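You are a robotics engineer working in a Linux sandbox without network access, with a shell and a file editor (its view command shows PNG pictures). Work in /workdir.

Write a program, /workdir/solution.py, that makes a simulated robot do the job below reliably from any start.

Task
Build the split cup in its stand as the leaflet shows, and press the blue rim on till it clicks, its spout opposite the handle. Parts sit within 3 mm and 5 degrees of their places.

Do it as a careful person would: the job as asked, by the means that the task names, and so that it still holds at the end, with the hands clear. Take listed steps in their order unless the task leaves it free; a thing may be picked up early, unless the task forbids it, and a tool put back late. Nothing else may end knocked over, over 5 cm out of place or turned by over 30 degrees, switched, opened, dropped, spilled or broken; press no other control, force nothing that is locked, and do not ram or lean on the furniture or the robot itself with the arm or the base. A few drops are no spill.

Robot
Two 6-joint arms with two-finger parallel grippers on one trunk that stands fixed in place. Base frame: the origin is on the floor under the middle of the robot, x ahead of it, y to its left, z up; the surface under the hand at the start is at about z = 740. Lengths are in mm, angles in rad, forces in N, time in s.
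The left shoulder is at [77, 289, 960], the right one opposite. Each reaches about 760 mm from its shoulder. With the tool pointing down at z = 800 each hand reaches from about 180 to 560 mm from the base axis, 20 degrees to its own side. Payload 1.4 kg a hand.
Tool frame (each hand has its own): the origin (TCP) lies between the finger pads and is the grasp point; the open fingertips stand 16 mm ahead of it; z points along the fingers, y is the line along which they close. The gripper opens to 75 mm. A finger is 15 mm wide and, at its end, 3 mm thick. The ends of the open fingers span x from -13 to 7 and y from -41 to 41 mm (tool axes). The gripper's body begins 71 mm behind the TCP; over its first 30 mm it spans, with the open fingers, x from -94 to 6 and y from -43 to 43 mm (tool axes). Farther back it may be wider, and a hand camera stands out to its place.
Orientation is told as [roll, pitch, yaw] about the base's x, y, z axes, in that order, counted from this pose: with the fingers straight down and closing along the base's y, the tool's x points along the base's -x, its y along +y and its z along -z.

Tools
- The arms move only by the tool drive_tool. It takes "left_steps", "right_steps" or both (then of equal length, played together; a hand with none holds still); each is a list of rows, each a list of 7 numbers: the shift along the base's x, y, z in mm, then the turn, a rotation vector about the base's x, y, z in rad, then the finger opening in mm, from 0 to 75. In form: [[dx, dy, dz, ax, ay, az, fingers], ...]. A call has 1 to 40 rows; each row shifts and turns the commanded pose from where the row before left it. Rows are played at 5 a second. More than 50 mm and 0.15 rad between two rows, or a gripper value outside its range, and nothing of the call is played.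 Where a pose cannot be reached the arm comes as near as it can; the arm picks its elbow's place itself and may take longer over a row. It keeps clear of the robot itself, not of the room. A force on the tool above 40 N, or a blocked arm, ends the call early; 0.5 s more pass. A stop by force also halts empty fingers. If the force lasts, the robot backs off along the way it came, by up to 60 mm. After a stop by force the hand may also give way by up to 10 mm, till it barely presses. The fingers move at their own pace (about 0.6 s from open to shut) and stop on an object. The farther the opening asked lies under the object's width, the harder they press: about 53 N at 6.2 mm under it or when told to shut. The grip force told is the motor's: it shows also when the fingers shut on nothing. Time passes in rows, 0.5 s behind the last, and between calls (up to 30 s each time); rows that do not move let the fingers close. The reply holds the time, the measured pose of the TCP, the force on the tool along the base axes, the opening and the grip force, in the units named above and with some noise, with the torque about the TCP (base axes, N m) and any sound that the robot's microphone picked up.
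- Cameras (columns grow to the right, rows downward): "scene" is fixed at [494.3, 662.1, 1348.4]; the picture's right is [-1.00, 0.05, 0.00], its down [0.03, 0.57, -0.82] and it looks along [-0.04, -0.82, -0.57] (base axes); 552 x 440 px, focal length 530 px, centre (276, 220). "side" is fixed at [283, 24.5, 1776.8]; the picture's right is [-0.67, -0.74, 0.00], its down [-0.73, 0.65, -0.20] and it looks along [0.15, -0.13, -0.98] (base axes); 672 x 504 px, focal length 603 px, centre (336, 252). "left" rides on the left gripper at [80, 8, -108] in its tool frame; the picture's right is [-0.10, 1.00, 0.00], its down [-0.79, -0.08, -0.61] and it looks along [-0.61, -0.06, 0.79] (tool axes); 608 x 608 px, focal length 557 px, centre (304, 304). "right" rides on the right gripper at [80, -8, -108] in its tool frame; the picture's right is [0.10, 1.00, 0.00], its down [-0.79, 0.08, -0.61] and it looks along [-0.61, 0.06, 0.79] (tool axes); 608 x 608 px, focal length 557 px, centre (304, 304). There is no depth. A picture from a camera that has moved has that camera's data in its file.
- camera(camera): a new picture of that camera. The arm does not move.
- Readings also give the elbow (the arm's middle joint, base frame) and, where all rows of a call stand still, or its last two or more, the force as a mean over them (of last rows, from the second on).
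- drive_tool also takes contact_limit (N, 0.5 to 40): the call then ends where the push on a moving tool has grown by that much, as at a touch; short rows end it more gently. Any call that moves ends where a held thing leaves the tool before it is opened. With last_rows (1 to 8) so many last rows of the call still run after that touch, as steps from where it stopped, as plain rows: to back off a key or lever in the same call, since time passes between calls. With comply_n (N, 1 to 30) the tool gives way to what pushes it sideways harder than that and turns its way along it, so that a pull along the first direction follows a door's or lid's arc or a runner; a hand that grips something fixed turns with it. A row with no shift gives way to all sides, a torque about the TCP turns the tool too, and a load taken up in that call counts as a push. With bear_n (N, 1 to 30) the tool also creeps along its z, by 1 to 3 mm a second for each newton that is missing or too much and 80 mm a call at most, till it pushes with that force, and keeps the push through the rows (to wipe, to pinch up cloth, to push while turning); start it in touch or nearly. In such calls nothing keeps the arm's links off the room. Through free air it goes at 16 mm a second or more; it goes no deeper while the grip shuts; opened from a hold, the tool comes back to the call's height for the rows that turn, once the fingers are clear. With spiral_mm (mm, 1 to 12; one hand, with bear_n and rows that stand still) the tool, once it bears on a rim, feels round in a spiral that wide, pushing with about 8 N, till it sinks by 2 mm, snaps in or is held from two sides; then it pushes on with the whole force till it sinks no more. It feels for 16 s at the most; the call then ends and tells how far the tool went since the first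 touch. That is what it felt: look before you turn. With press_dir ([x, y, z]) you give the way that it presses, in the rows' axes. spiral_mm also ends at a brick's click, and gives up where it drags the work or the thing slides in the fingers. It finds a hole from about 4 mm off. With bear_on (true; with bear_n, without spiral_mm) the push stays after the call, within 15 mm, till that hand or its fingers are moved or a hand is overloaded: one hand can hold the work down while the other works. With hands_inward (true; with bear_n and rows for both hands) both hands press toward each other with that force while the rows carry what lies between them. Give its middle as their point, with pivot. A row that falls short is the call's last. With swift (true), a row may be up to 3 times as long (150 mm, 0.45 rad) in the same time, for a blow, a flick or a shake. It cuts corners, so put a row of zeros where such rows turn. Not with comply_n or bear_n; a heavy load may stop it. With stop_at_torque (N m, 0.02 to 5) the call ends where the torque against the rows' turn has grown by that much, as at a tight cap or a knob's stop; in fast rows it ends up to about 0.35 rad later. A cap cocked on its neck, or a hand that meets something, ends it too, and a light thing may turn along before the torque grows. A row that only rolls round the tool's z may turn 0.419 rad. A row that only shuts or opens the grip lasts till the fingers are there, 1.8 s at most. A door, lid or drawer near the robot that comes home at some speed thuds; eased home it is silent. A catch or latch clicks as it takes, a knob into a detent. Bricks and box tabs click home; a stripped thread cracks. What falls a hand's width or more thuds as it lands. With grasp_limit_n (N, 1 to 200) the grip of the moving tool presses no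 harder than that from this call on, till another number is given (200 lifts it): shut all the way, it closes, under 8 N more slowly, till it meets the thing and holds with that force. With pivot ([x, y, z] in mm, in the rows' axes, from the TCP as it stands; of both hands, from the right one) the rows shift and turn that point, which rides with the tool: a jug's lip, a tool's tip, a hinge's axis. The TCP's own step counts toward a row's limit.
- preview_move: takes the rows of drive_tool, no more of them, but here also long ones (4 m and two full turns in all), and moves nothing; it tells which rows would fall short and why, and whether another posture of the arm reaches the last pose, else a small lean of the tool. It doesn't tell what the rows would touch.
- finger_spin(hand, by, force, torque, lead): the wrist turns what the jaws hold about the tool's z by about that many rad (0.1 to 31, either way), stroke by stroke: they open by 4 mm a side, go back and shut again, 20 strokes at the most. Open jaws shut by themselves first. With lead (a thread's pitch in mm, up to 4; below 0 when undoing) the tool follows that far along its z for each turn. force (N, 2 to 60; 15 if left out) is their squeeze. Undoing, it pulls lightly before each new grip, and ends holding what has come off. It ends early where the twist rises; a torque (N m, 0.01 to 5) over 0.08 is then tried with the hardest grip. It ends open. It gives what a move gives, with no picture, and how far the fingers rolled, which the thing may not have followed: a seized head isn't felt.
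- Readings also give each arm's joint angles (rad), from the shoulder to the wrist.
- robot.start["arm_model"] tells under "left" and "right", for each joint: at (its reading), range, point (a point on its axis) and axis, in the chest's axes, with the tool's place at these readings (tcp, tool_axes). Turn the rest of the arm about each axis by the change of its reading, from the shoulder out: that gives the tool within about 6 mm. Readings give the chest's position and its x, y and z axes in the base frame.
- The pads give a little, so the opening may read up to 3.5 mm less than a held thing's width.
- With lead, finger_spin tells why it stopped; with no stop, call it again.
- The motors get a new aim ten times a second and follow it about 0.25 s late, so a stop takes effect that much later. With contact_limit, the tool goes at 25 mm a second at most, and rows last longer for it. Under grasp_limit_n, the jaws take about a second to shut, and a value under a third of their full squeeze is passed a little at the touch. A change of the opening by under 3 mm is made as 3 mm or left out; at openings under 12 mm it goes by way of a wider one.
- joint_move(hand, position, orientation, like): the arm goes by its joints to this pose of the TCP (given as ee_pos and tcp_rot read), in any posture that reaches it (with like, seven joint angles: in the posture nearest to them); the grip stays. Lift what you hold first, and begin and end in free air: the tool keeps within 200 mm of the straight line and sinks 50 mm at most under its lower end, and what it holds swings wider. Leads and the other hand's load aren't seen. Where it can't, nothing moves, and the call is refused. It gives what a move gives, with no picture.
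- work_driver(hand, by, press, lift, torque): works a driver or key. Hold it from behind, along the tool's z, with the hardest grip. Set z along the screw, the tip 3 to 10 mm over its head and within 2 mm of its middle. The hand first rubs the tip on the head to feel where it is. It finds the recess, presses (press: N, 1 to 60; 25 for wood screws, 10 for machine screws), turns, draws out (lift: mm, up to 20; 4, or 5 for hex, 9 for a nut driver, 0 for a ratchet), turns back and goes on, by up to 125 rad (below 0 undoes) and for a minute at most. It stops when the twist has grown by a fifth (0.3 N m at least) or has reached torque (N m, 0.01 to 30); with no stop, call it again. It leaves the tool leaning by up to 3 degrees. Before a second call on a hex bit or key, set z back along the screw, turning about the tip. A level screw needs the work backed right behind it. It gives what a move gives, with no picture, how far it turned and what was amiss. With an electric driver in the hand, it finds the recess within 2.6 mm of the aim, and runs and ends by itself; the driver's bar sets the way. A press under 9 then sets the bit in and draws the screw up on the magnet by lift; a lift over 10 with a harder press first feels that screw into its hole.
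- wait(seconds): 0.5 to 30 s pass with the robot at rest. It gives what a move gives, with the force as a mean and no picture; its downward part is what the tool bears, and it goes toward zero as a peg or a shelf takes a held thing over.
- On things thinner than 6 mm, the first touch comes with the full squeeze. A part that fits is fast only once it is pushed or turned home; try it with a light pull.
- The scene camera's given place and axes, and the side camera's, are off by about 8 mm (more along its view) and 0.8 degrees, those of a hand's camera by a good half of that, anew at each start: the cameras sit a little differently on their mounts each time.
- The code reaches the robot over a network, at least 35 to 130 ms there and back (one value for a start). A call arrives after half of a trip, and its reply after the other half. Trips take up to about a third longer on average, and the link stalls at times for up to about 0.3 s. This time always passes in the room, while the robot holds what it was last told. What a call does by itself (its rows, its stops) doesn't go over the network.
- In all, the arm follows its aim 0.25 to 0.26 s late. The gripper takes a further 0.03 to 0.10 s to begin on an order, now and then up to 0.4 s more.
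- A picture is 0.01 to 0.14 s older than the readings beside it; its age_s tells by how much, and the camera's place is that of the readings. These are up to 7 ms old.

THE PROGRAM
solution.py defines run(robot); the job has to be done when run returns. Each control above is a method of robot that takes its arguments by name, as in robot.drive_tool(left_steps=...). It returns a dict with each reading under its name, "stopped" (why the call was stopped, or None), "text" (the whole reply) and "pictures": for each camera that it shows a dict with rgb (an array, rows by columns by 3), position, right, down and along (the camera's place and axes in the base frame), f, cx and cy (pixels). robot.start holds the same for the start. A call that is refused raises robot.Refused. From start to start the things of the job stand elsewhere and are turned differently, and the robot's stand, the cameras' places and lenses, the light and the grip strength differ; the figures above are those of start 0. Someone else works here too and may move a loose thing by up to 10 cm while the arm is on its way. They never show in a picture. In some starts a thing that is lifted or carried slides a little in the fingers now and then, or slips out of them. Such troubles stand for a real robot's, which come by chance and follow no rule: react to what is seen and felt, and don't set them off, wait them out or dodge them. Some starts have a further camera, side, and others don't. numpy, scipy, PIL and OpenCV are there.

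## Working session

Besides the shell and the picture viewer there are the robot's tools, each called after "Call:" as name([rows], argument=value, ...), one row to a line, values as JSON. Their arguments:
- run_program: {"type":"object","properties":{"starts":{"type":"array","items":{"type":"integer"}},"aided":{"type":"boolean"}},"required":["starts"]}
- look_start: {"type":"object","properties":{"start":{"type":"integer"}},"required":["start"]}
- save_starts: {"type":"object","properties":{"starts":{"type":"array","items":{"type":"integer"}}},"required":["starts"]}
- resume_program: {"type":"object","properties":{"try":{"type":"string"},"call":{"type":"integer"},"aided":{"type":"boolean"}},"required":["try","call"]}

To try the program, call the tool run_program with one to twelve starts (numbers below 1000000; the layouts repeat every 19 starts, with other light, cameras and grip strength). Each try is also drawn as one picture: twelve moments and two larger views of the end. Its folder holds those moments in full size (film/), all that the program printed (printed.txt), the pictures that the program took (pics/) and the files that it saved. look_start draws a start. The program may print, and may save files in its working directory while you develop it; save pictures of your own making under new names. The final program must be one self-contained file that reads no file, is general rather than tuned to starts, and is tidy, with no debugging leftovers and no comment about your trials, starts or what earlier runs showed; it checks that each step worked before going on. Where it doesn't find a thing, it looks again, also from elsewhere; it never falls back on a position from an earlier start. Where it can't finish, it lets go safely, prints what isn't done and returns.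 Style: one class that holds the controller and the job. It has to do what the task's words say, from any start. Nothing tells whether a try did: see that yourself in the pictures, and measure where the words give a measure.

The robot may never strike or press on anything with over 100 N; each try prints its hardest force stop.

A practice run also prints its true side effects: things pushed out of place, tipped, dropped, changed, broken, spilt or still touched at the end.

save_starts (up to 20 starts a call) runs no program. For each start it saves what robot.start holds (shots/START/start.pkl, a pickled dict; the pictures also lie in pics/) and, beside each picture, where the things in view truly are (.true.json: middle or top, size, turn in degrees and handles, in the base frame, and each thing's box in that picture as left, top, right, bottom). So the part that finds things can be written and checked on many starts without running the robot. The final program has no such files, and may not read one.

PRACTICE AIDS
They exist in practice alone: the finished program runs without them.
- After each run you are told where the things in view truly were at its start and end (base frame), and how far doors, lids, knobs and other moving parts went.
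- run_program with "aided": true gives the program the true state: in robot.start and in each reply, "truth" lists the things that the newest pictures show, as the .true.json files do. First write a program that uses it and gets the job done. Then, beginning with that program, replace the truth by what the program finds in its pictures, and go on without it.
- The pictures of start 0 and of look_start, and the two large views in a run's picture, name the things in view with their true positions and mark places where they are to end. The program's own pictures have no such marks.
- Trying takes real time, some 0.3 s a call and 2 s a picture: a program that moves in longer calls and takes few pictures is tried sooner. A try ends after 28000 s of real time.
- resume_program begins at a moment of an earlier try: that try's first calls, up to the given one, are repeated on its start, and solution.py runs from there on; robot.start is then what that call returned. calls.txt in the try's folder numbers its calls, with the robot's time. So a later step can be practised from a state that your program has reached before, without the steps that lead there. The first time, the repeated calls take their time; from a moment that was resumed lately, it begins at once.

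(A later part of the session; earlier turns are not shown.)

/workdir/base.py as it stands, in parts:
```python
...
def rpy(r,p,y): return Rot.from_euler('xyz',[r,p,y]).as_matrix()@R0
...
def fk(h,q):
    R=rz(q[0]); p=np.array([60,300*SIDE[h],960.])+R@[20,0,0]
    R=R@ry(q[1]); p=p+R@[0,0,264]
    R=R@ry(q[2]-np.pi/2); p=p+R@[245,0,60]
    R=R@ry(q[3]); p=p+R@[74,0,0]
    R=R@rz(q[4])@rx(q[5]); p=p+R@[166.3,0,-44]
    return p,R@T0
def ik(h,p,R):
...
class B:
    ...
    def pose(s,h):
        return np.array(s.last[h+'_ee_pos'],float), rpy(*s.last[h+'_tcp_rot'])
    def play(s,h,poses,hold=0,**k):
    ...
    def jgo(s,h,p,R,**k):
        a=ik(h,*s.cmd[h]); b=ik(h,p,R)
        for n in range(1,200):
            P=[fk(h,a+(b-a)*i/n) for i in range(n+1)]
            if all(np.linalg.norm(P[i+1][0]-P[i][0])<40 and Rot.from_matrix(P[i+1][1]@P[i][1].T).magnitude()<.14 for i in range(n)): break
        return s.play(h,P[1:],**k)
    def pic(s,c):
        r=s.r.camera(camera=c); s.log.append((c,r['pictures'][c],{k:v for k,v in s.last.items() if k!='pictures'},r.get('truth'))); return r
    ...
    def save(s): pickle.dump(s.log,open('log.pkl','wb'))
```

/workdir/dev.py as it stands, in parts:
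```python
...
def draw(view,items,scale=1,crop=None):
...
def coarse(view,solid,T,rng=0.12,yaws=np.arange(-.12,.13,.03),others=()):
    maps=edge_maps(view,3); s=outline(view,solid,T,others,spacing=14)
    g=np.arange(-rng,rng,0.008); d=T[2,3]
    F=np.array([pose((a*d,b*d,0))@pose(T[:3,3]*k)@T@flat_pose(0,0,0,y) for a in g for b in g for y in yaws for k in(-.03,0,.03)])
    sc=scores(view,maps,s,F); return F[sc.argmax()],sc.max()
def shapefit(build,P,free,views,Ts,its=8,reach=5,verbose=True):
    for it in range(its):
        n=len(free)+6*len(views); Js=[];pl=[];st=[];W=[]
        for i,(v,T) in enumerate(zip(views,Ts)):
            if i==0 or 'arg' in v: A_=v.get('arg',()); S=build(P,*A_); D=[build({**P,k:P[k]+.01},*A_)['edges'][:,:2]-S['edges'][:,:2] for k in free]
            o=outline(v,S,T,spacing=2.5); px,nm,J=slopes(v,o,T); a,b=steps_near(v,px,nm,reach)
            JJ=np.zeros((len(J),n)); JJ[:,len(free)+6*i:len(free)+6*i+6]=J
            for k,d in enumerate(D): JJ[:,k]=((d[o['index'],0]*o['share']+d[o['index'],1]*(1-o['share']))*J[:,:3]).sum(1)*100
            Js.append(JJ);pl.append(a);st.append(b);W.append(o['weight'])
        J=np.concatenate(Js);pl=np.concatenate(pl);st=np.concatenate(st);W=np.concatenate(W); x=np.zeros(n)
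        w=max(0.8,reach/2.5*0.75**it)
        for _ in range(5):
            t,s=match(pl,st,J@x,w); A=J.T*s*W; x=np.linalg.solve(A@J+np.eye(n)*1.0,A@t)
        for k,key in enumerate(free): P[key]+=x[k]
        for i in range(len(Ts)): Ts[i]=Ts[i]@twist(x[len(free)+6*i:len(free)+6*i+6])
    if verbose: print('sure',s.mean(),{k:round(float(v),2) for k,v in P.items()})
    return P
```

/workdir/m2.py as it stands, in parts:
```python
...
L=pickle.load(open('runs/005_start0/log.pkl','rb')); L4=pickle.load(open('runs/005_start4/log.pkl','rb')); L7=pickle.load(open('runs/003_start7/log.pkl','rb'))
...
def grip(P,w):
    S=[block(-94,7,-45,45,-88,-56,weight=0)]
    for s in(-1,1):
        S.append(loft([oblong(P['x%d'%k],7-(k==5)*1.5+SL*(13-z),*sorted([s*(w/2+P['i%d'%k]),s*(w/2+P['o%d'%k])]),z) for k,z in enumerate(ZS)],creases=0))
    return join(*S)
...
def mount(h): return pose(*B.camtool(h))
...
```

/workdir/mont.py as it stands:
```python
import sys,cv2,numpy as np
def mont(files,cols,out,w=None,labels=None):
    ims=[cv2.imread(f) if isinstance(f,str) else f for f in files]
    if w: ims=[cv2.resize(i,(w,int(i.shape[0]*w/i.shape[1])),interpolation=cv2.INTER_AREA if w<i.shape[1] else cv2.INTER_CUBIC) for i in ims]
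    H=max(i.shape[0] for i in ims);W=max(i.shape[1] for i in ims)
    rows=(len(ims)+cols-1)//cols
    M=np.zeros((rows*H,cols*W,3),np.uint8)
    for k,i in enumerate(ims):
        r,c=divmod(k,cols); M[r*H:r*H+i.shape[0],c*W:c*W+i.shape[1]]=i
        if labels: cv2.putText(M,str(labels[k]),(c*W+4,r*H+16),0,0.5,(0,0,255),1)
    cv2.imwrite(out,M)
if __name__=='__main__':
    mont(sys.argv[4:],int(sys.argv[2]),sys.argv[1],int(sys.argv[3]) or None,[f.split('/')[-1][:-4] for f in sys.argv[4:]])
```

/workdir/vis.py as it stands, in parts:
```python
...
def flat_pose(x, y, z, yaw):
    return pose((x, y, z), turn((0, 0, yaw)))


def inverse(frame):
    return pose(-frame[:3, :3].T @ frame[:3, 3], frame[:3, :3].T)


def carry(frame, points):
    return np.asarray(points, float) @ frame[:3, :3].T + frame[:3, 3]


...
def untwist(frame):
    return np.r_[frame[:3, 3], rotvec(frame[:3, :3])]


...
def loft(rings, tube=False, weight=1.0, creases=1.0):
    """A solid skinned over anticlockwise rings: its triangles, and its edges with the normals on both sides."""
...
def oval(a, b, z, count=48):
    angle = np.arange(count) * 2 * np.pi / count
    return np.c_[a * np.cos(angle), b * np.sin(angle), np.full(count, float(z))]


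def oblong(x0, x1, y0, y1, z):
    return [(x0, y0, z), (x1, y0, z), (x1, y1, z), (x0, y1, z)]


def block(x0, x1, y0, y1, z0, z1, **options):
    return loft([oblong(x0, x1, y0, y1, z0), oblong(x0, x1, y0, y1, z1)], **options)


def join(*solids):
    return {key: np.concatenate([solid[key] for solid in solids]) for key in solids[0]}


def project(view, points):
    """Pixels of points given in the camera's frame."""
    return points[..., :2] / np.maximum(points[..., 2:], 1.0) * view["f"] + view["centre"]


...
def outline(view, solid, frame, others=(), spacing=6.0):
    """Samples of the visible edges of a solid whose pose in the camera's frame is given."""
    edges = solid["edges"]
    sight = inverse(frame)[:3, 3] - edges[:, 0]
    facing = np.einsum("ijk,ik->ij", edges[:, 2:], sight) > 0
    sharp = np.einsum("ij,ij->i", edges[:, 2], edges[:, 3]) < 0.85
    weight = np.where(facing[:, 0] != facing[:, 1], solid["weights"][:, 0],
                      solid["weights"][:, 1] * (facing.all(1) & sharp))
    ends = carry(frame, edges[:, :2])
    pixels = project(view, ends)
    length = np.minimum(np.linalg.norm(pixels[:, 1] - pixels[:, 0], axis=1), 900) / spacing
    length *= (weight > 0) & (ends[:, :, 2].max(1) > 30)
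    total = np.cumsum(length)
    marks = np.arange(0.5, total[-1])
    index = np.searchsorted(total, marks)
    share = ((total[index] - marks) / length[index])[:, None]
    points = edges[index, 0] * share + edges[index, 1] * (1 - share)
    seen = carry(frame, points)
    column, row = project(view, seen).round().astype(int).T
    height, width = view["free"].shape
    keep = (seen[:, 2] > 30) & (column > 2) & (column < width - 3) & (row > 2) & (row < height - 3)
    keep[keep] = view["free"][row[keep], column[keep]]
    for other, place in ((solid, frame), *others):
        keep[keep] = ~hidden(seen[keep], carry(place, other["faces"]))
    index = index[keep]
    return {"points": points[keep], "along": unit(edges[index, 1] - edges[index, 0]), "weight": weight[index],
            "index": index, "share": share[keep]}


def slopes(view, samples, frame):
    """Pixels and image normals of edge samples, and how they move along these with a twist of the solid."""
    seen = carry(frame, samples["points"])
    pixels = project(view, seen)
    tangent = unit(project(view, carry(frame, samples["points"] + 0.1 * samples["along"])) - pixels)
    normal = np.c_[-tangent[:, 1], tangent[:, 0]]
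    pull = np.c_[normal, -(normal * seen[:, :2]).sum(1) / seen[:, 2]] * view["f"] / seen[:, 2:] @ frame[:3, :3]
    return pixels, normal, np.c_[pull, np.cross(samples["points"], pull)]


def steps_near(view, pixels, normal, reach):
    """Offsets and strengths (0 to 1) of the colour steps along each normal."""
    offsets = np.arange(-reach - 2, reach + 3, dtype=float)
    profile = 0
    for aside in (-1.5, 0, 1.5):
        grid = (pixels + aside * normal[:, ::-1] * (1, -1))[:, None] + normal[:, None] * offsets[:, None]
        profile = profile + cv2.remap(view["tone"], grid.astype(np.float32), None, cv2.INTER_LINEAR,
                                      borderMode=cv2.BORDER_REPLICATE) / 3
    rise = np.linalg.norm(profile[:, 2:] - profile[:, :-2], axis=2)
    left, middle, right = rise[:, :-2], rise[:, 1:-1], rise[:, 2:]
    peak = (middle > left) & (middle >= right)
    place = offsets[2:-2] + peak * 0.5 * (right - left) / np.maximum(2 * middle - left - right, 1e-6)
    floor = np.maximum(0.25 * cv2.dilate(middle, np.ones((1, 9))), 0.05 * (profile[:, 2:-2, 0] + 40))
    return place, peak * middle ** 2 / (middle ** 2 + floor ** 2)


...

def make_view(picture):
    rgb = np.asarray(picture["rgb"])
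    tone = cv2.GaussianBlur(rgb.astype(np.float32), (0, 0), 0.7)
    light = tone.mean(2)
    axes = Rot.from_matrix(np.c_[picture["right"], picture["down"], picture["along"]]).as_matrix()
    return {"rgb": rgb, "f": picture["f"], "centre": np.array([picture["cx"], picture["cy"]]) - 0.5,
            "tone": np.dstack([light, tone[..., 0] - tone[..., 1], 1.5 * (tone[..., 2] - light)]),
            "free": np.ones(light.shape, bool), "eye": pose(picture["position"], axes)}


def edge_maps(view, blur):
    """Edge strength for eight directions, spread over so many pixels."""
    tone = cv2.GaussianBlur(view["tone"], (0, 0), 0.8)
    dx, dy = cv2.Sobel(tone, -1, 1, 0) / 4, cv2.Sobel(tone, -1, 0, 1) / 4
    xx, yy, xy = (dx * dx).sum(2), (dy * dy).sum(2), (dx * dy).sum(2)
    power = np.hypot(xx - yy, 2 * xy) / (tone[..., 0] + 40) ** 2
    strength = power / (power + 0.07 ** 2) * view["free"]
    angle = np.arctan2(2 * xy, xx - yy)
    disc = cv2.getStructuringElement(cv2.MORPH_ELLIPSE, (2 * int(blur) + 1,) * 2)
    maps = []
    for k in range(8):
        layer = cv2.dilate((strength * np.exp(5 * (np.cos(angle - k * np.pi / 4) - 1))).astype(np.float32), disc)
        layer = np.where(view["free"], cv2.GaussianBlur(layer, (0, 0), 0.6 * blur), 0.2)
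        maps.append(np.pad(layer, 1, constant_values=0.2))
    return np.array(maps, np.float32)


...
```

View /workdir/v/a.png

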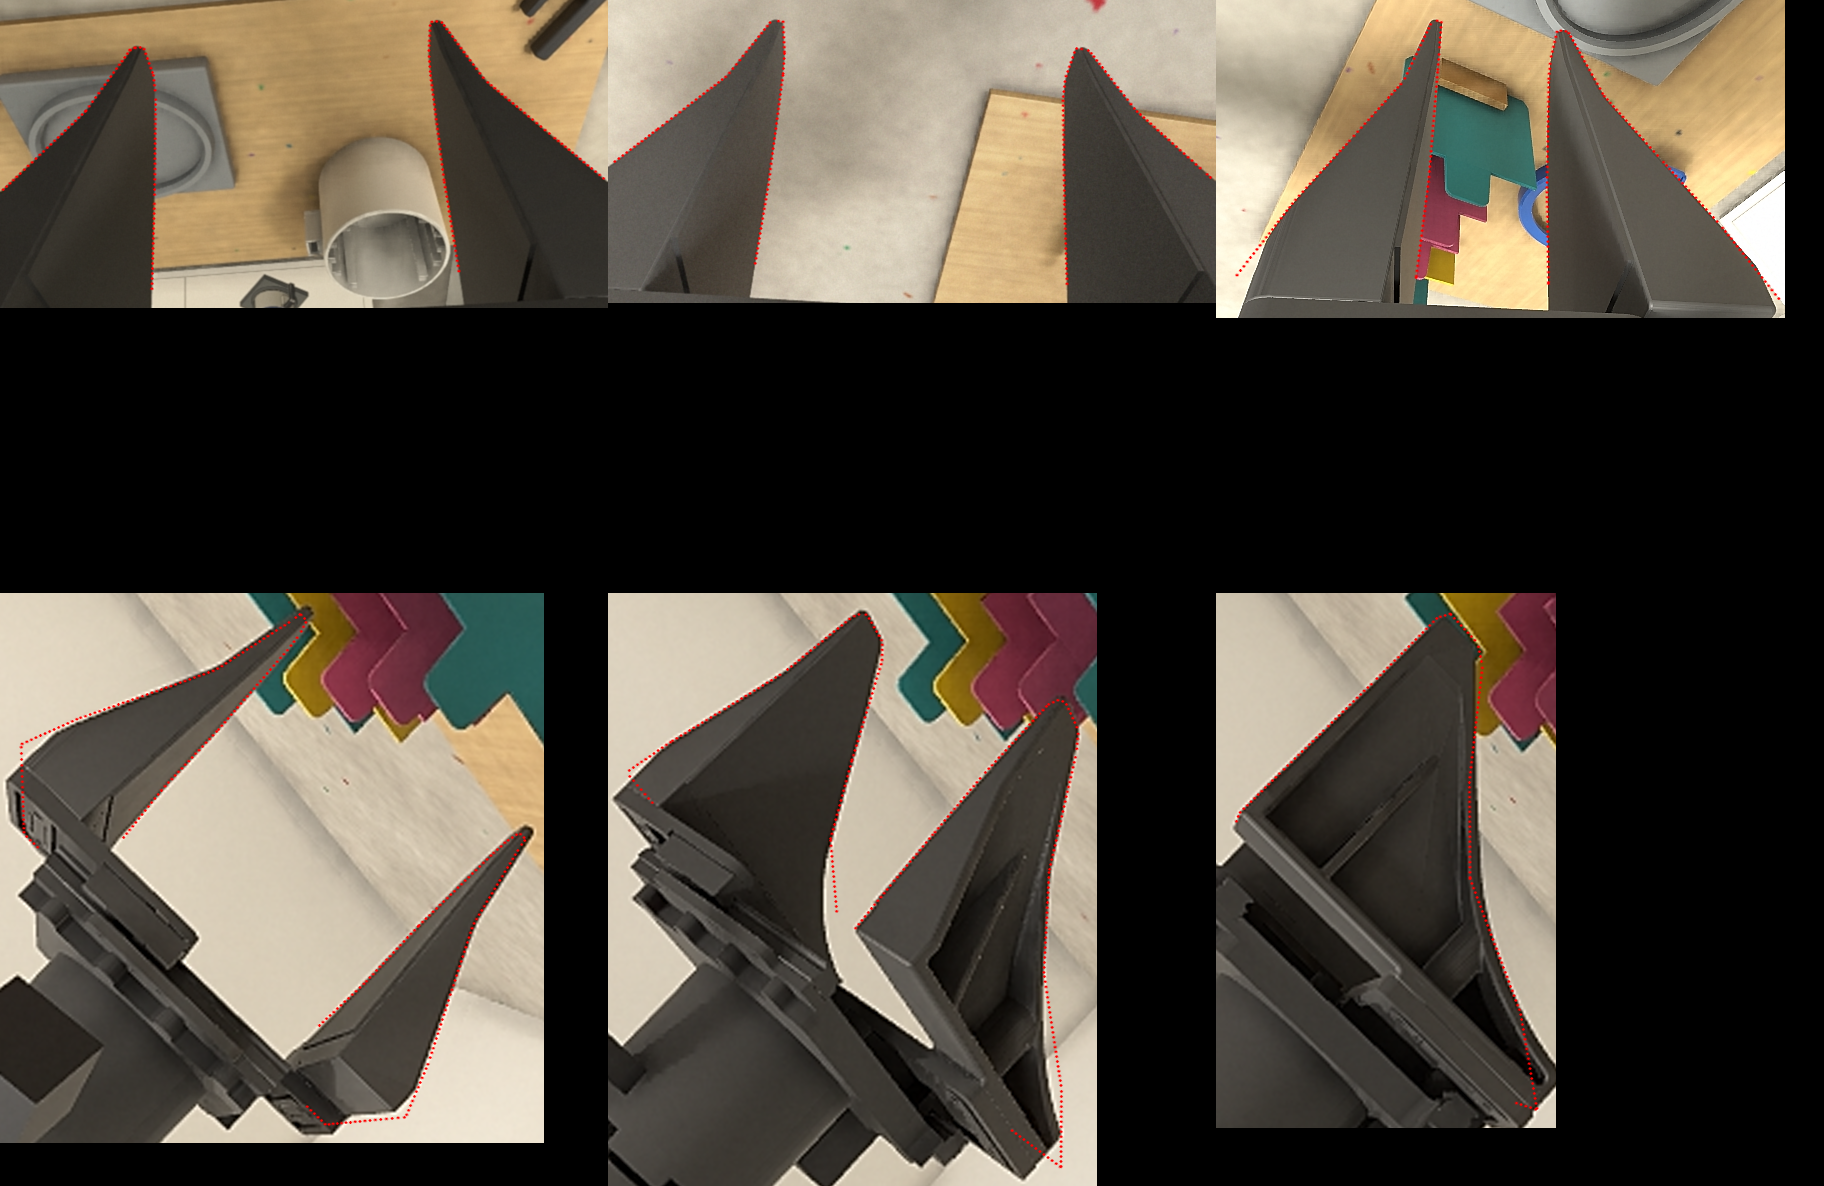

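```bash
cd /workdir; sed -i "s/7-(k==5)\*1.5,/7-(k==5)*1.5+SL*(13-z),/; s/^ZS=.*/ZS=[-57,-46,-28,-10,13,16]; SL=float(sys.argv[1]) if len(sys.argv)>1 else 0/" m2.py; python3 m2.py 0.04 | cut -c1-330 | head -3;  python3 m2.py -0.04 | cut -c1-330| head -3
cat > m3.py <<'E'
from m2 import *
PG=pickle.load(open('grip.pkl','rb'))
def views(L,ix):
    V=[]
    for i in ix:
        v=make_view(L[i][1]); m=np.zeros((608,608),np.uint8)
        for f in project(v,carry(inverse(mount(L[i][0])),grip(PG,L[i][2][L[i][0]+'_gripper_width'])['faces'])): cv2.fillConvexPoly(m,f.astype(np.int32),1)
        v['free']=(cv2.dilate(m,np.ones((61,61)))&cv2.dilate((v['rgb'].max(2)<110).astype(np.uint8),np.ones((9,9))))==0; V.append(v)
    return V
def go(build,P,V,Ws,fixed,reach=8,yaws=np.arange(-.12,.13,.03)):
    S=build(P);Ts=[]
    for v,W in zip(V,Ws):
        T,sc=coarse(v,S,inverse(v['eye'])@W,yaws=yaws); T,q,_=fit(v,S,T,[15]*3+[.07]*3,reaches=(12,8,6,4)); Ts.append(T); print(round(sc,2),round(q,2),end='; ')
    shapefit(build,P,[k for k in P if k not in fixed],V,Ts,its=10,reach=reach)
    print(np.array([untwist(inverse(v['eye'])@W@inverse(T)) for v,T,W in zip(V,Ts,Ws)]).round(2).tolist())
    return Ts
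def stand(P):
    a,b=P['a'],P['a']-12.3
    return join(block(-85,85,-72.5,72.5,0,P['h'],creases=.3),loft([oval(a+P['t'],b+P['t'],P['h']),oval(a+P['t'],b+P['t'],P['H']),oval(a+P['c'],b+P['c'],P['H2']),oval(a,b,P['H3']),oval(a,b,P['h'])],tube=True))
def rim(P):
    a,b,w,h=P['a'],P['b'],P['w'],P['h']
    S=[loft([oval(a,b,0),oval(a,b,P['h1']),oval(a-P['c'],b-P['c'],h),oval(a-w,b-w,h),oval(a-w,b-w,h-P['t']),oval(a-3,b-3,h-P['t']),oval(a-3,b-3,0)],tube=True,creases=.3)]
    r=lambda dz:[(-P['x0'],P['y0'],P['z0']+dz),(P['x0'],P['y0'],P['z0']+dz),(P['x1'],P['y1'],P['z1']+dz),(-P['x1'],P['y1'],P['z1']+dz)]
    S.append(loft([r(-2),r(0)],weight=.6,creases=.3))
    for s in(-1,1):
        def q(z0,z1,dy):
            p=[(s*(P['x0']-2.3),P['y0'],z0),(s*P['x0'],P['y0'],z0),(s*P['x1'],P['y1']+dy,z1),(s*(P['x1']-2.3),P['y1']+dy,z1)]
            return p if s>0 else p[::-1]
        S.append(loft([q(P['z0'],P['z1'],0),q(P['w0'],P['w1'],P['dy'])],weight=.6,creases=.3))
    return join(*S)
def divider(P):
    t=P['t']/2;tw=P['tw'];c=P['c'];w=P['w']/2
    return loft([oblong(-t,t,-y,y,z) for y,z in((w-P['b'],0),(w,P['bz']),(w,P['h']),(tw,P['h']),(tw,P['H']-c),(tw-c,P['H']))],creases=0)
def handle(P):
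    g=-23.5+P['g'];c=1.5;tb=36-P['tb']
    pr=[(-23.5+c,-36),(g-c,-36),(g,-36+c),(g,tb),(P['e'],tb),(P['e'],36-c),(P['e']-c,36),(-23.5+c,36),(-23.5,36-c),(-23.5,-36+c)]
    def rb(x0,x1,y0,y1,z0,z1,c):
        def ring(i,z): return [(x0+i+c,y0+i,z),(x1-i-c,y0+i,z),(x1-i,y0+i+c,z),(x1-i,y1-i-c,z),(x1-i-c,y1-i,z),(x0+i+c,y1-i,z),(x0+i,y1-i-c,z),(x0+i,y0+i+c,z)]
        return loft([ring(c,z0),ring(0,z0+c),ring(0,z1-c),ring(c,z1)],creases=0)
    return join(rb(-8,8,-23.5,g,-36,36,2),rb(-P['bx'],P['bx'],-22,P['e'],tb,36,1.5),rb(-P['tx'],P['tx'],P['t0'],P['t1'],P['tz'],tb+2,.6))
if __name__=='__main__':
    out=[]
    P=dict(a=68.5,t=7,c=2.5,h=16,H=28,H2=28,H3=25); V=views(L,[0,1,2,3,4,14,16]); Ts=go(stand,P,V,[flat_pose(505,-35,749,-np.pi/2)]*9,[])
    out+=[draw(V[i],[(stand(P),Ts[i])],1.6,True) for i in(0,3)]
    P=dict(a=72,b=59.8,w=11.5,h=13,h1=11,c=2,t=3,x0=30,y0=43,z0=13,x1=11,y1=86,z1=26,w0=26,w1=30,dy=-1); V=views(L,[19,20,21,3,8]); Ts=go(rim,P,V,[flat_pose(630,-241,749,0)@pose((0,-13.5,0))]*9,['a'])
    out+=[draw(V[i],[(rim(P),Ts[i])],s,True) for i,s in((2,2),(3,3.4))]
    P=dict(t=2.4,w=95,tw=13,c=3,h=80,H=105,b=2,bz=3); V=views(L,[5,6,22,23]); Ts=go(divider,P,V,[flat_pose(470,y,749,-np.pi/2) for y in(-185,-185,-345,-345)],['H','t'])
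    out+=[draw(V[i],[(divider(P),Ts[i])],2.3,True) for i in(2,)]
    def hp(x,y,yaw,s): a=np.radians(yaw); Z=np.array([np.cos(a),np.sin(a),0]); X=np.array([0,0,s]); return pose((x,y,757),np.c_[X,np.cross(Z,X),Z])
    P=dict(g=13,e=23.5,tb=10,bx=8,tx=8,t0=18.5,t1=23.5,tz=-8); V=views(L7,[11,12])+views(L4,[0,1,2])
    Ws=[]
    for v,xy in zip(V,[(405,204)]*2+[(476,370)]*3):
        c=[hp(*xy,y,s) for y in range(0,360,8) for s in(-1,1)]; S=handle(P); Ws.append(max(c,key=lambda W:coarse(v,S,inverse(v['eye'])@W,yaws=[0],rng=.1)[1])); print(Ws[-1][:3,[0,2]].T.round(2).tolist(),end='')
    Ts=go(handle,P,V,Ws,[],6,[0])
    out+=[draw(V[i],[(handle(P),Ts[i])],s,True) for i,s in((0,2.4),(1,2.4),(3,3))]
    mont([o[:560,:640] for o in out],3,'v/a.png')
E
time python3 m3.py
```

```text
sure 0.8106238111713616 {'x0': -87.33, 'o0': 26.82, 'i0': 4.34, 'x1': -72.34, 'o1': 22.57, 'i1': 3.29, 'x2': -40.5, 'o2': 14.4, 'i2': 1.67, 'x3': -25.0, 'o3': 6.53, 'i3': 0.16, 'x4': -9.4, 'o4': 2.11, 'i4': 0.0, 'x5': -3.93, 'o5': 2.49, 'i5': -0.24}
left [ -0.729 -10.255   2.782  -0.063   0.008   0.002] [2.622 2.886 4.21  0.004 0.005 0.005] [ 6.567 15.88   9.339  0.069  0.016  0.012]
right [  1.005 -10.068   2.945  -0.065  -0.007  -0.003] [2.746 2.865 6.528 0.005 0.005 0.004] [ 6.507 16.675 13.743  0.077  0.023  0.009]
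sure 0.8222333003630375 {'x0': -89.49, 'o0': 29.3, 'i0': 4.63, 'x1': -80.85, 'o1': 24.57, 'i1': 3.59, 'x2': -43.47, 'o2': 16.0, 'i2': 1.95, 'x3': -27.1, 'o3': 7.55, 'i3': 0.56, 'x4': -7.84, 'o4': 2.61, 'i4': 0.0, 'x5': -3.94, 'o5': 2.49, 'i5': 0.17}
left [ 1.264 -2.574  1.499 -0.009 -0.005 -0.   ] [3.13  3.077 4.231 0.005 0.005 0.005] [6.162 8.459 8.221 0.016 0.016 0.014]
right [-0.896 -2.381  1.664 -0.011  0.006 -0.   ] [3.221 2.97  6.6   0.005 0.006 0.004] [ 6.915  8.891 12.693  0.023  0.016  0.007]
0.64 0.66; 0.65 0.68; 0.6 0.64; 0.65 0.63; 0.64 0.61; 0.7 0.65; 0.67 0.65; sure 0.7464237037854083 {'a': 70.99, 't': 5.45, 'c': 0.34, 'h': 14.35, 'H': 27.35, 'H2': 27.31, 'H3': 13.58}
[[-2.75, -5.43, -3.79, 0.02, 0.01, 0.02], [-3.01, -6.74, -3.35, 0.02, -0.02, 0.02], [-1.66, -9.84, -0.79, -0.0, 0.0, 0.04], [-3.56, -4.84, -4.53, 0.03, 0.0, 0.01], [-3.55, -9.41, 4.07, -0.02, 0.01, 0.03], [-8.76, 1.5, -3.15, 0.04, 0.03, -0.0], [-6.51, -6.32, 2.07, -0.03, 0.0, -0.03]]
0.77 0.62; 0.8 0.67; 0.76 0.56; 0.83 0.68; 0.71 0.67; sure 0.6346435973755353 {'a': 72.0, 'b': 59.82, 'w': 11.23, 'h': 12.18, 'h1': 12.23, 'c': -0.07, 't': -0.47, 'x0': 28.69, 'y0': 45.92, 'z0': 13.89, 'x1': 11.9, 'y1': 87.2, 'z1': 29.23, 'w0': 27.65, 'w1': 23.15, 'dy': 1.83}
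[[-3.97, 2.92, -5.88, 0.03, 0.01, -0.06], [-9.91, 5.58, -8.09, 0.04, 0.03, -0.01], [-17.46, -5.25, -4.09, -0.02, 0.04, -0.04], [-15.3, -1.99, -10.82, 0.04, 0.02, 0.0], [-19.28, 3.73, -12.56, 0.03, 0.02, 0.01]]
0.72 0.59; 0.67 0.57; 0.7 0.6; 0.69 0.69; sure 0.6599404945613059 {'t': 2.4, 'w': 93.76, 'tw': 13.98, 'c': 3.56, 'h': 79.88, 'H': 105.0, 'b': 3.95, 'bz': 5.38}
[[-2.64, -2.94, -4.2, 0.04, -0.0, 0.02], [-0.24, -0.87, -3.65, 0.05, -0.03, 0.0], [-3.11, -5.8, 2.68, 0.01, 0.01, 0.02], [-3.97, 12.05, -10.59, 0.08, -0.0, -0.03]]
[[0.0, 0.0, -1.0], [0.91, -0.41, 0.0]][[0.0, 0.0, -1.0], [0.91, -0.41, 0.0]][[0.0, 0.0, -1.0], [-0.81, -0.59, 0.0]][[0.0, 0.0, -1.0], [-0.72, -0.69, 0.0]][[0.0, 0.0, -1.0], [-0.81, -0.59, 0.0]]0.81 0.76; 0.72 0.68; 0.73 0.67; 0.76 0.69; 0.78 0.71; sure 0.7667495421261831 {'g': 13.29, 'e': 23.52, 'tb': 9.34, 'bx': 10.23, 'tx': 9.05, 't0': 20.11, 't1': 24.33, 'tz': -9.82}
[[9.07, 8.28, 0.34, -0.0, -0.02, 0.0], [-0.51, 1.12, -0.21, -0.03, 0.01, -0.02], [-5.24, 4.1, -11.32, -0.02, 0.02, 0.09], [-16.91, -6.56, -6.35, -0.01, 0.08, -0.03], [6.07, 2.55, -10.06, 0.02, -0.03, 0.04]]
real	0m54.699s
user	0m57.044s
sys	0m3.283s
```

View /workdir/v/a.png

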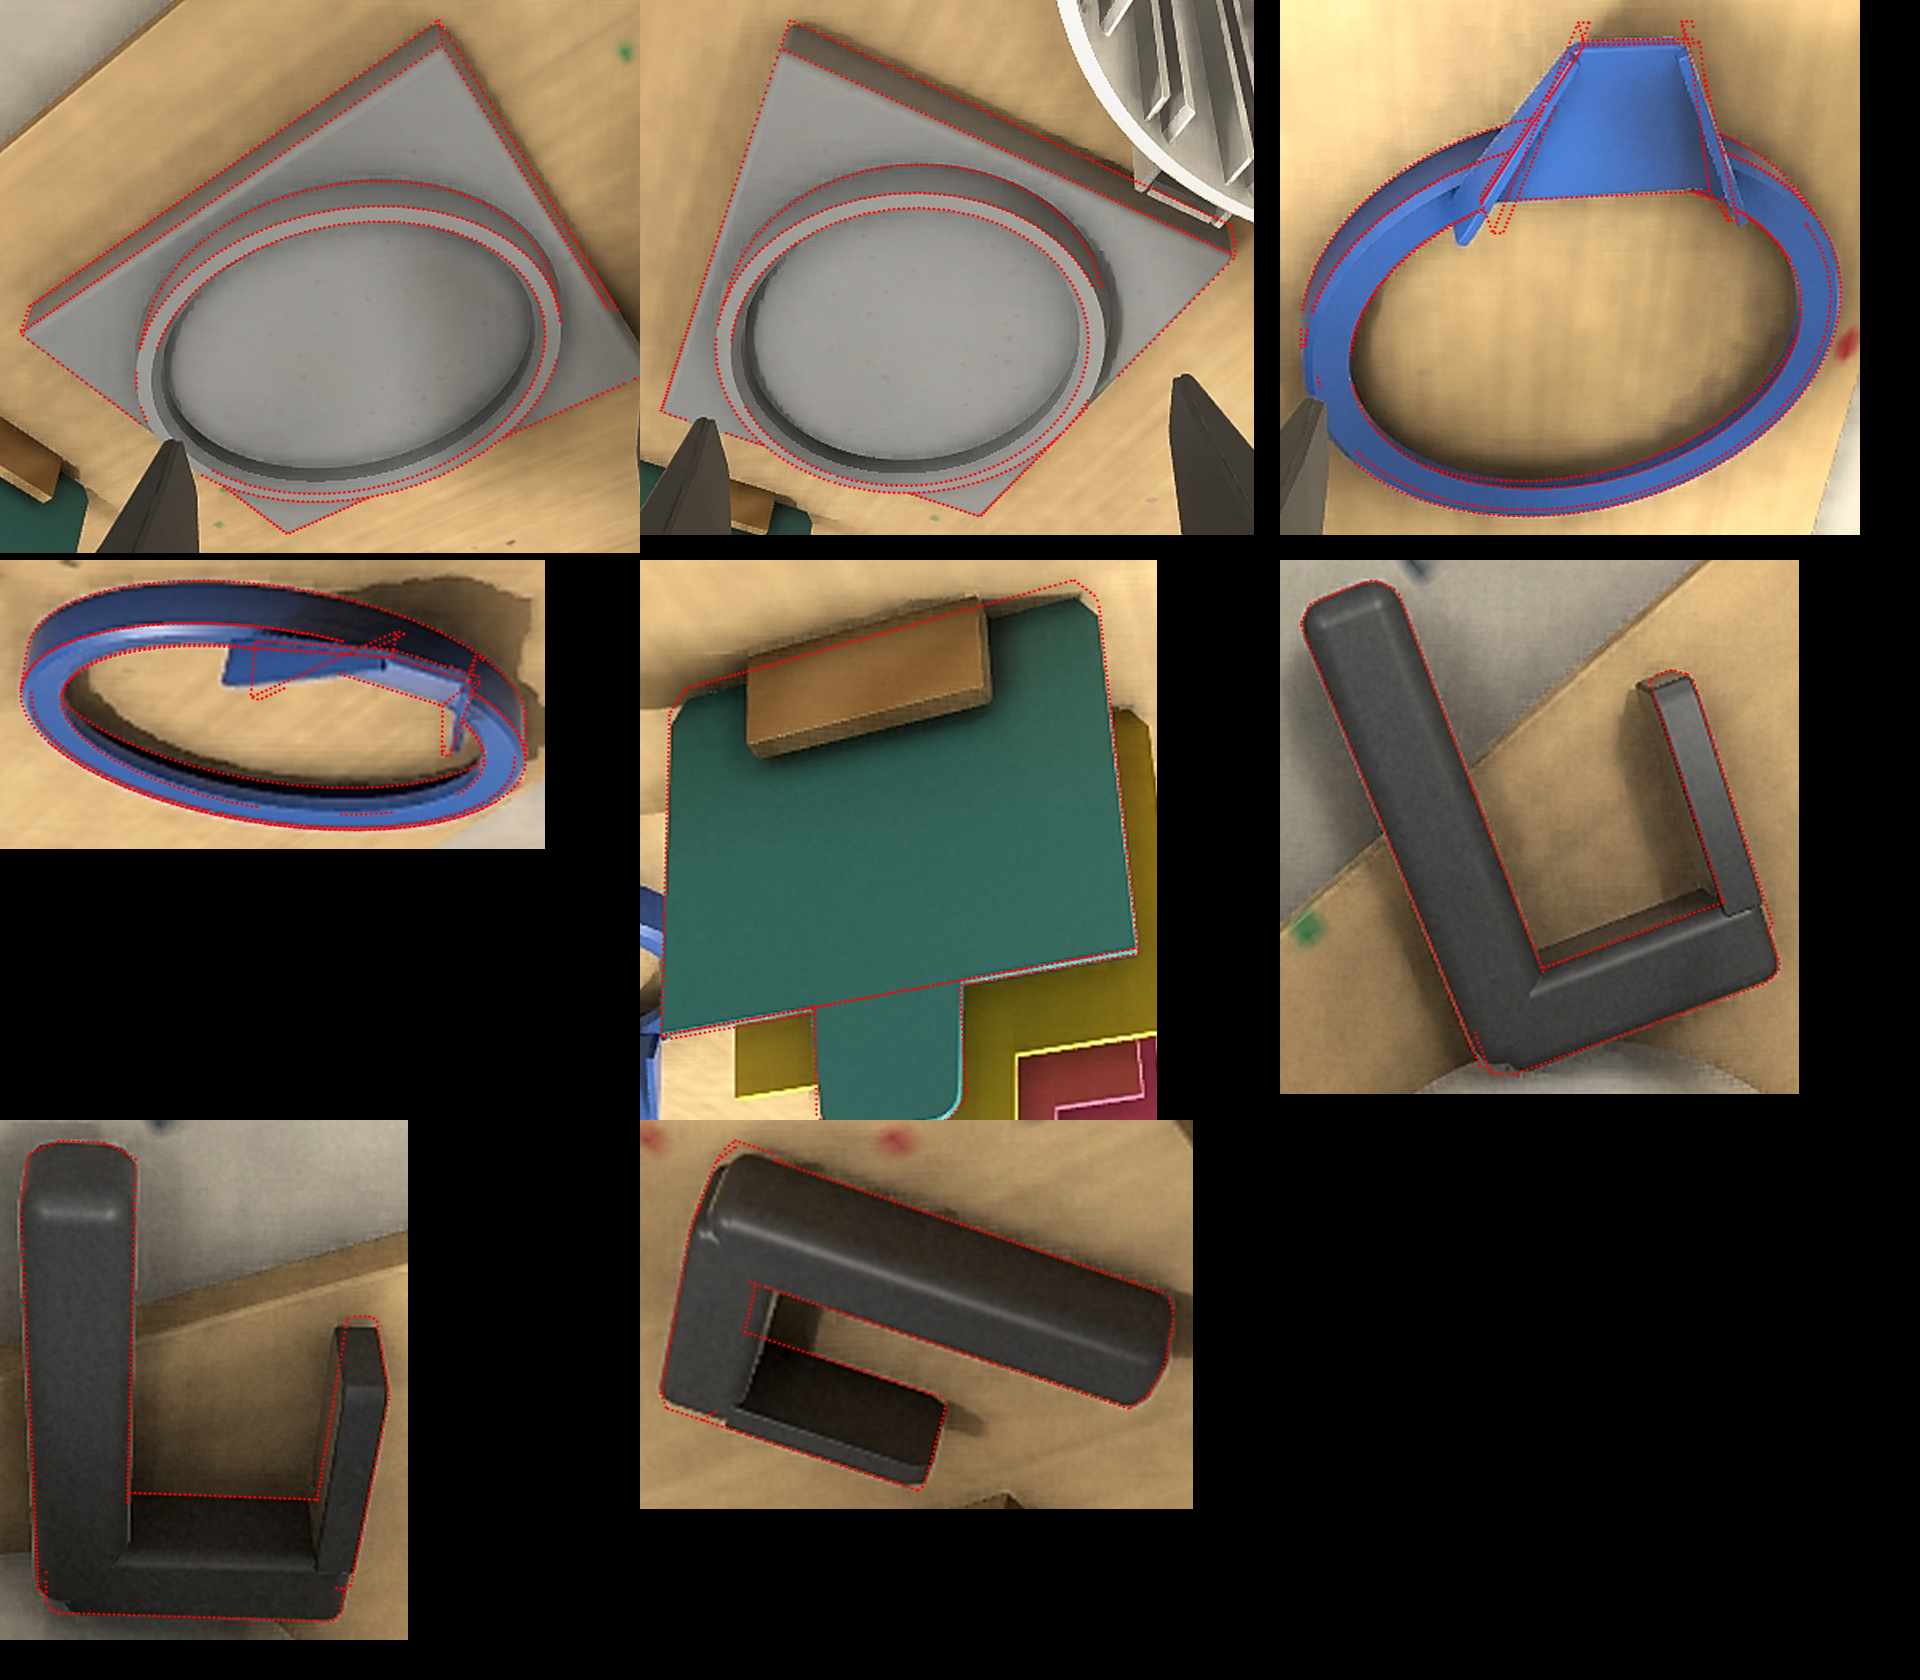

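```bash
cd /workdir; python3 - <<'E'
s=open('vis.py').read()
s=s.replace('''"weight": weight[index],
            "index"''','''"weight": weight[index],
            "outward": edges[index, 2:].sum(1) * (facing[:, :1] != facing[:, 1:])[index], "colour": solid.get("colour"),
            "index"''')
s=s.replace('''def join(*solids):
    return {key: np.concatenate([solid[key] for solid in solids]) for key in solids[0]}''','''def join(*solids, colour=None):
    return {"colour": colour, **{key: np.concatenate([solid[key] for solid in solids])
                                 for key in ("faces", "edges", "weights")}}''')
s=s.replace('''    return pixels, normal, np.c_[pull, np.cross(samples["points"], pull)]''','''    sign = np.where((pull * samples["outward"]).sum(1) < 0, -1, 1)[:, None]
    return pixels, normal * sign, np.c_[pull, np.cross(samples["points"], pull)] * sign''')
s=s.replace('def steps_near(view, pixels, normal, reach):','def steps_near(view, samples, pixels, normal, reach):').replace('steps_near(view, pixels,','steps_near(view, samples, pixels,')
s=s.replace('''    return place, peak * middle ** 2 / (middle ** 2 + floor ** 2)
''','''    strength = peak * middle ** 2 / (middle ** 2 + floor ** 2)
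    if samples["colour"]:
        grid = (pixels[:, None] + normal[:, None] * offsets[:, None]).astype(np.float32)
        member = cv2.remap(colour_map(view, samples["colour"]), grid, None, cv2.INTER_LINEAR)
        gate = member[:, :-4] * (1 - COLOURS[samples["colour"]][-1] * member[:, 4:])
        strength *= np.where(samples["outward"].any(1)[:, None], np.sqrt(gate), 1)
    return place, strength
''')
s=s.replace('''def edge_maps(''','''COLOURS = {  # hue and its half width, range of saturation, range of brightness, how much an edge must leave the colour
    "yellow": (49, 16, 0.66, 2, 0.1, 9, 0.6),
    "teal": (170, 42, 0.20, 2, 0.05, 9, 0.6),
    "pink": (346, 26, 0.28, 2, 0.08, 9, 0.6),
    "blue": (222, 24, 0.22, 2, 0.04, 9, 0.6),
    "wood": (35, 14, 0.30, 0.80, 0.1, 9, 0.6),
    "black": (0, 999, -1, 0.30, -1, 0.62, 0.6),
    "grey": (0, 999, -1, 0.33, 0.2, 9, 0.0),
}


def colour_map(view, colour):
    """How well each pixel has a named colour, from 0 to 1."""
    if colour not in view:
        hue, width, pale, vivid, dark, bright, _ = COLOURS[colour]
        h, s, v = np.moveaxis(view["hsv"], 2, 0)
        view[colour] = np.clip(0.5 + np.minimum.reduce([
            (width - np.abs((h - hue + 180) % 360 - 180)) / 10, (s - pale) / 0.12, (vivid - s) / 0.12,
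            (v - dark) / 0.06, (bright - v) / 0.25]), 0, 1).astype(np.float32)
    return view[colour]


def white_of(rgb):
    """The colour cast of a picture: the colour of its palest large areas, scaled to a mean of one."""
    pixels = cv2.resize(np.asarray(rgb), (96, 96), interpolation=cv2.INTER_AREA).reshape(-1, 3).astype(float)
    pixels = pixels[(pixels.min(1) > 35) & (pixels.max(1) < 245)]
    warmth = pixels[:, 0] / pixels[:, 2]
    low, high = np.percentile(warmth, (8, 35))
    white = pixels[(warmth >= low) & (warmth <= high)].mean(0)
    return white / white.mean()


def edge_maps(''')
s=s.replace('def make_view(picture):','def make_view(picture, white=None):').replace('rgb.astype(np.float32), (0, 0), 0.7)','(rgb / (white_of(rgb) if white is None else white)).astype(np.float32), (0, 0), 0.7)')
s=s.replace('''            "free": np''','''            "hsv": cv2.cvtColor(tone / np.float32(np.percentile(tone.max(2), 80)), cv2.COLOR_RGB2HSV),
            "free": np''')
open('vis.py','w').write(s)
s=open('dev.py').read().replace('steps_near(v,px','steps_near(v,o,px'); open('dev.py','w').write(s)
s=open('m2.py').read().replace('    return join(*S)','    return join(*S,colour="black")').replace('else 0','else -.055'); open('m2.py','w').write(s)
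s=open('m3.py').read()
s=s.replace("oval(a,b,P['h'])],tube=True))","oval(a,b,P['h'])],tube=True),colour='grey')").replace("    return join(*S)","    return join(*S,colour='blue')").replace("P['tz'],tb+2,.6))","P['tz'],tb+2,.6),colour='black')")
s=s.replace("""return loft([oblong(-t,t,-y,y,z) for y,z in((w-P['b'],0),(w,P['bz']),(w,P['h']),(tw,P['h']),(tw,P['H']-c),(tw-c,P['H']))],creases=0)""","""return join(*[loft([oblong(-t,t,-y,y,z) for y,z in r],creases=0) for r in(((w-P['b'],0),(w,P['bz']),(w,P['h'])),((tw,P['h']-5),(tw,P['H']-c),(tw-c,P['H'])))],colour='teal')""")
s=s.replace("a=68.5,t=7,c=2.5,h=16,H=28,H2=28,H3=25","a=68.5,t=8,c=3,h=15,H=28.5,H2=28.5,H3=23").replace("*9,[])","*9,['H','H2','a'],4)")
s=s.replace("x0=30,y0=43,z0=13,x1=11,y1=86,z1=26,w0=26,w1=30,dy=-1","x0=33,y0=46,z0=13,x1=12,y1=86,z1=28,w0=26,w1=31,dy=-3").replace("*9,['a'])","*9,['a','t','c','w1'],5)")
s=s.replace("tw=13,c=3,h=80,H=105,b=2,bz=3","tw=14,c=3.5,h=80,H=105,b=4,bz=5").replace("['H','t']","['w','t']")
s=s.replace("g=13,e=23.5,tb=10,bx=8,tx=8,t0=18.5,t1=23.5,tz=-8","g=14,e=23.5,tb=12,bx=8,tx=8,t0=17.5,t1=23.5,tz=-8").replace("Ws,[],6,[0]","Ws,['bx'],5,[0]").replace("for y in range(0,360,8) for s in(-1,1)","for y in(-24,216,224) for s in(-1,)")
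s=s.replace("for i in(0,3)]","for i in(3,)]").replace("((0,2.4),(1,2.4),(3,3))","((0,2.4),(3,3))")
open('m3.py','w').write(s)
E
python3 m2.py | cut -c1-330 | head -3; python3 m3.py | grep -v '^\[\[[^]]*,[^]]*,[^]]*,[^]]*,'
```

```text
sure 0.8046376824936785 {'x0': -86.71, 'o0': 29.09, 'i0': 4.72, 'x1': -84.24, 'o1': 24.53, 'i1': 3.65, 'x2': -44.86, 'o2': 15.99, 'i2': 2.05, 'x3': -27.89, 'o3': 7.55, 'i3': 0.6, 'x4': -7.97, 'o4': 2.62, 'i4': 0.0, 'x5': -4.04, 'o5': 2.43, 'i5': 0.16}
left [ 1.42  -0.423  1.648  0.006 -0.006 -0.001] [3.104 3.069 4.237 0.005 0.005 0.005] [6.322 6.202 8.437 0.014 0.017 0.015]
right [-1.084 -0.215  1.814  0.005  0.007  0.001] [3.21  2.954 6.61  0.005 0.006 0.004] [ 7.118  6.533 12.911  0.013  0.018  0.008]
0.62 0.69; 0.65 0.73; 0.58 0.67; 0.64 0.68; 0.6 0.67; 0.68 0.69; 0.65 0.66; sure 0.7041764639537171 {'a': 68.5, 't': 8.04, 'c': 2.94, 'h': 16.24, 'H': 28.5, 'H2': 28.5, 'H3': 15.85}
0.79 0.6; 0.81 0.69; 0.79 0.58; 0.84 0.65; 0.71 0.68; sure 0.7059828433019792 {'a': 72.0, 'b': 59.98, 'w': 11.24, 'h': 11.79, 'h1': 12.28, 'c': 2.0, 't': 3.0, 'x0': 34.82, 'y0': 45.97, 'z0': 13.34, 'x1': 11.8, 'y1': 87.51, 'z1': 28.72, 'w0': 29.01, 'w1': 31.0, 'dy': -2.13}
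0.71 0.6; 0.68 0.6; 0.73 0.61; 0.7 0.56; sure 0.6256237743526578 {'t': 2.4, 'w': 95.0, 'tw': 14.19, 'c': 4.17, 'h': 79.63, 'H': 105.87, 'b': 4.02, 'bz': 5.73}
[[0.0, 0.0, -1.0], [0.91, -0.41, 0.0]][[0.0, 0.0, -1.0], [0.91, -0.41, 0.0]][[0.0, 0.0, -1.0], [-0.72, -0.69, 0.0]][[0.0, 0.0, -1.0], [-0.72, -0.69, 0.0]][[0.0, 0.0, -1.0], [-0.81, -0.59, 0.0]]0.78 0.58; 0.76 0.55; 0.7 0.51; 0.75 0.58; 0.79 0.61; sure 0.6259046682409154 {'g': 13.32, 'e': 23.13, 'tb': 13.44, 'bx': 8.0, 'tx': 7.92, 't0': 17.41, 't1': 23.71, 'tz': -9.8}
```

View /workdir/v/a.png

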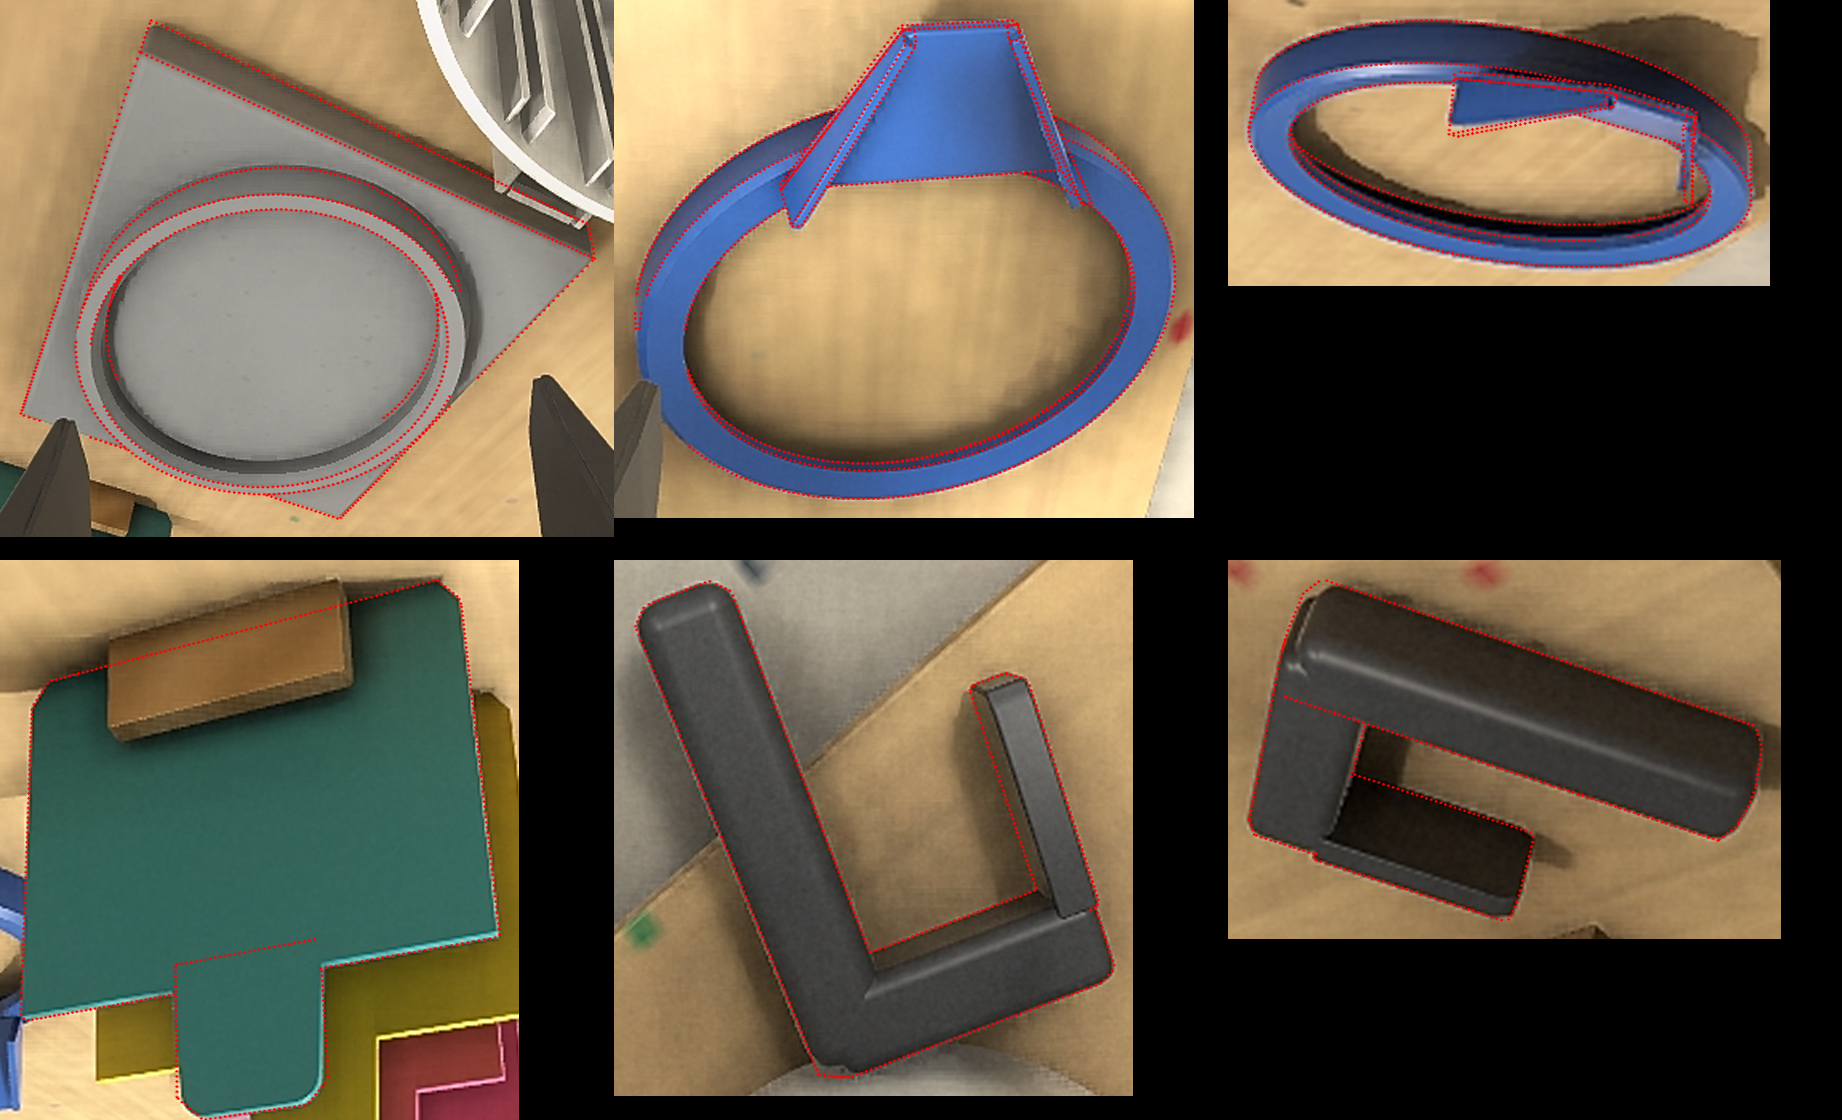

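```bash
cd /workdir
cat base.py > solution.py; cat >> solution.py <<'E'
def run(robot):
    b=B(robot); h='right'
    p,R=np.array([420,-80,900.]),rpy(0,-.3,0.3)
    b.jgo(h,[330,-100,950],R); b.go(h,[350,-80,775],g=0,hold=3); q0=ik(h,*b.cmd[h]); D=[]
    def rec():
        D.append((b.last['time'],ik(h,*b.cmd[h]),ik(h,*b.pose(h)),b.last[h+'_contact_force'],b.last[h+'_ft_torque']))
    rng=np.random.default_rng(0)
    for i in range(25): b.play(h,[fk(h,q0+rng.uniform(-1,1,6)*[.01,.02,.02,.02,.02,.02])]); rec()
    b.pic(h)
    for z in list(range(765,650,-8)):
        b.go(h,[350,-80,z],R,hold=2); rec()
        if b.last[h+'_contact_force'][2]>24: break
    b.pic(h); print(b.last['text'])
    b.go(h,[350,-80,790],R); rec()
    pickle.dump(D,open('D.pkl','wb')); b.save()
    print(' '*3000)
E
```

```text
(no output)
```

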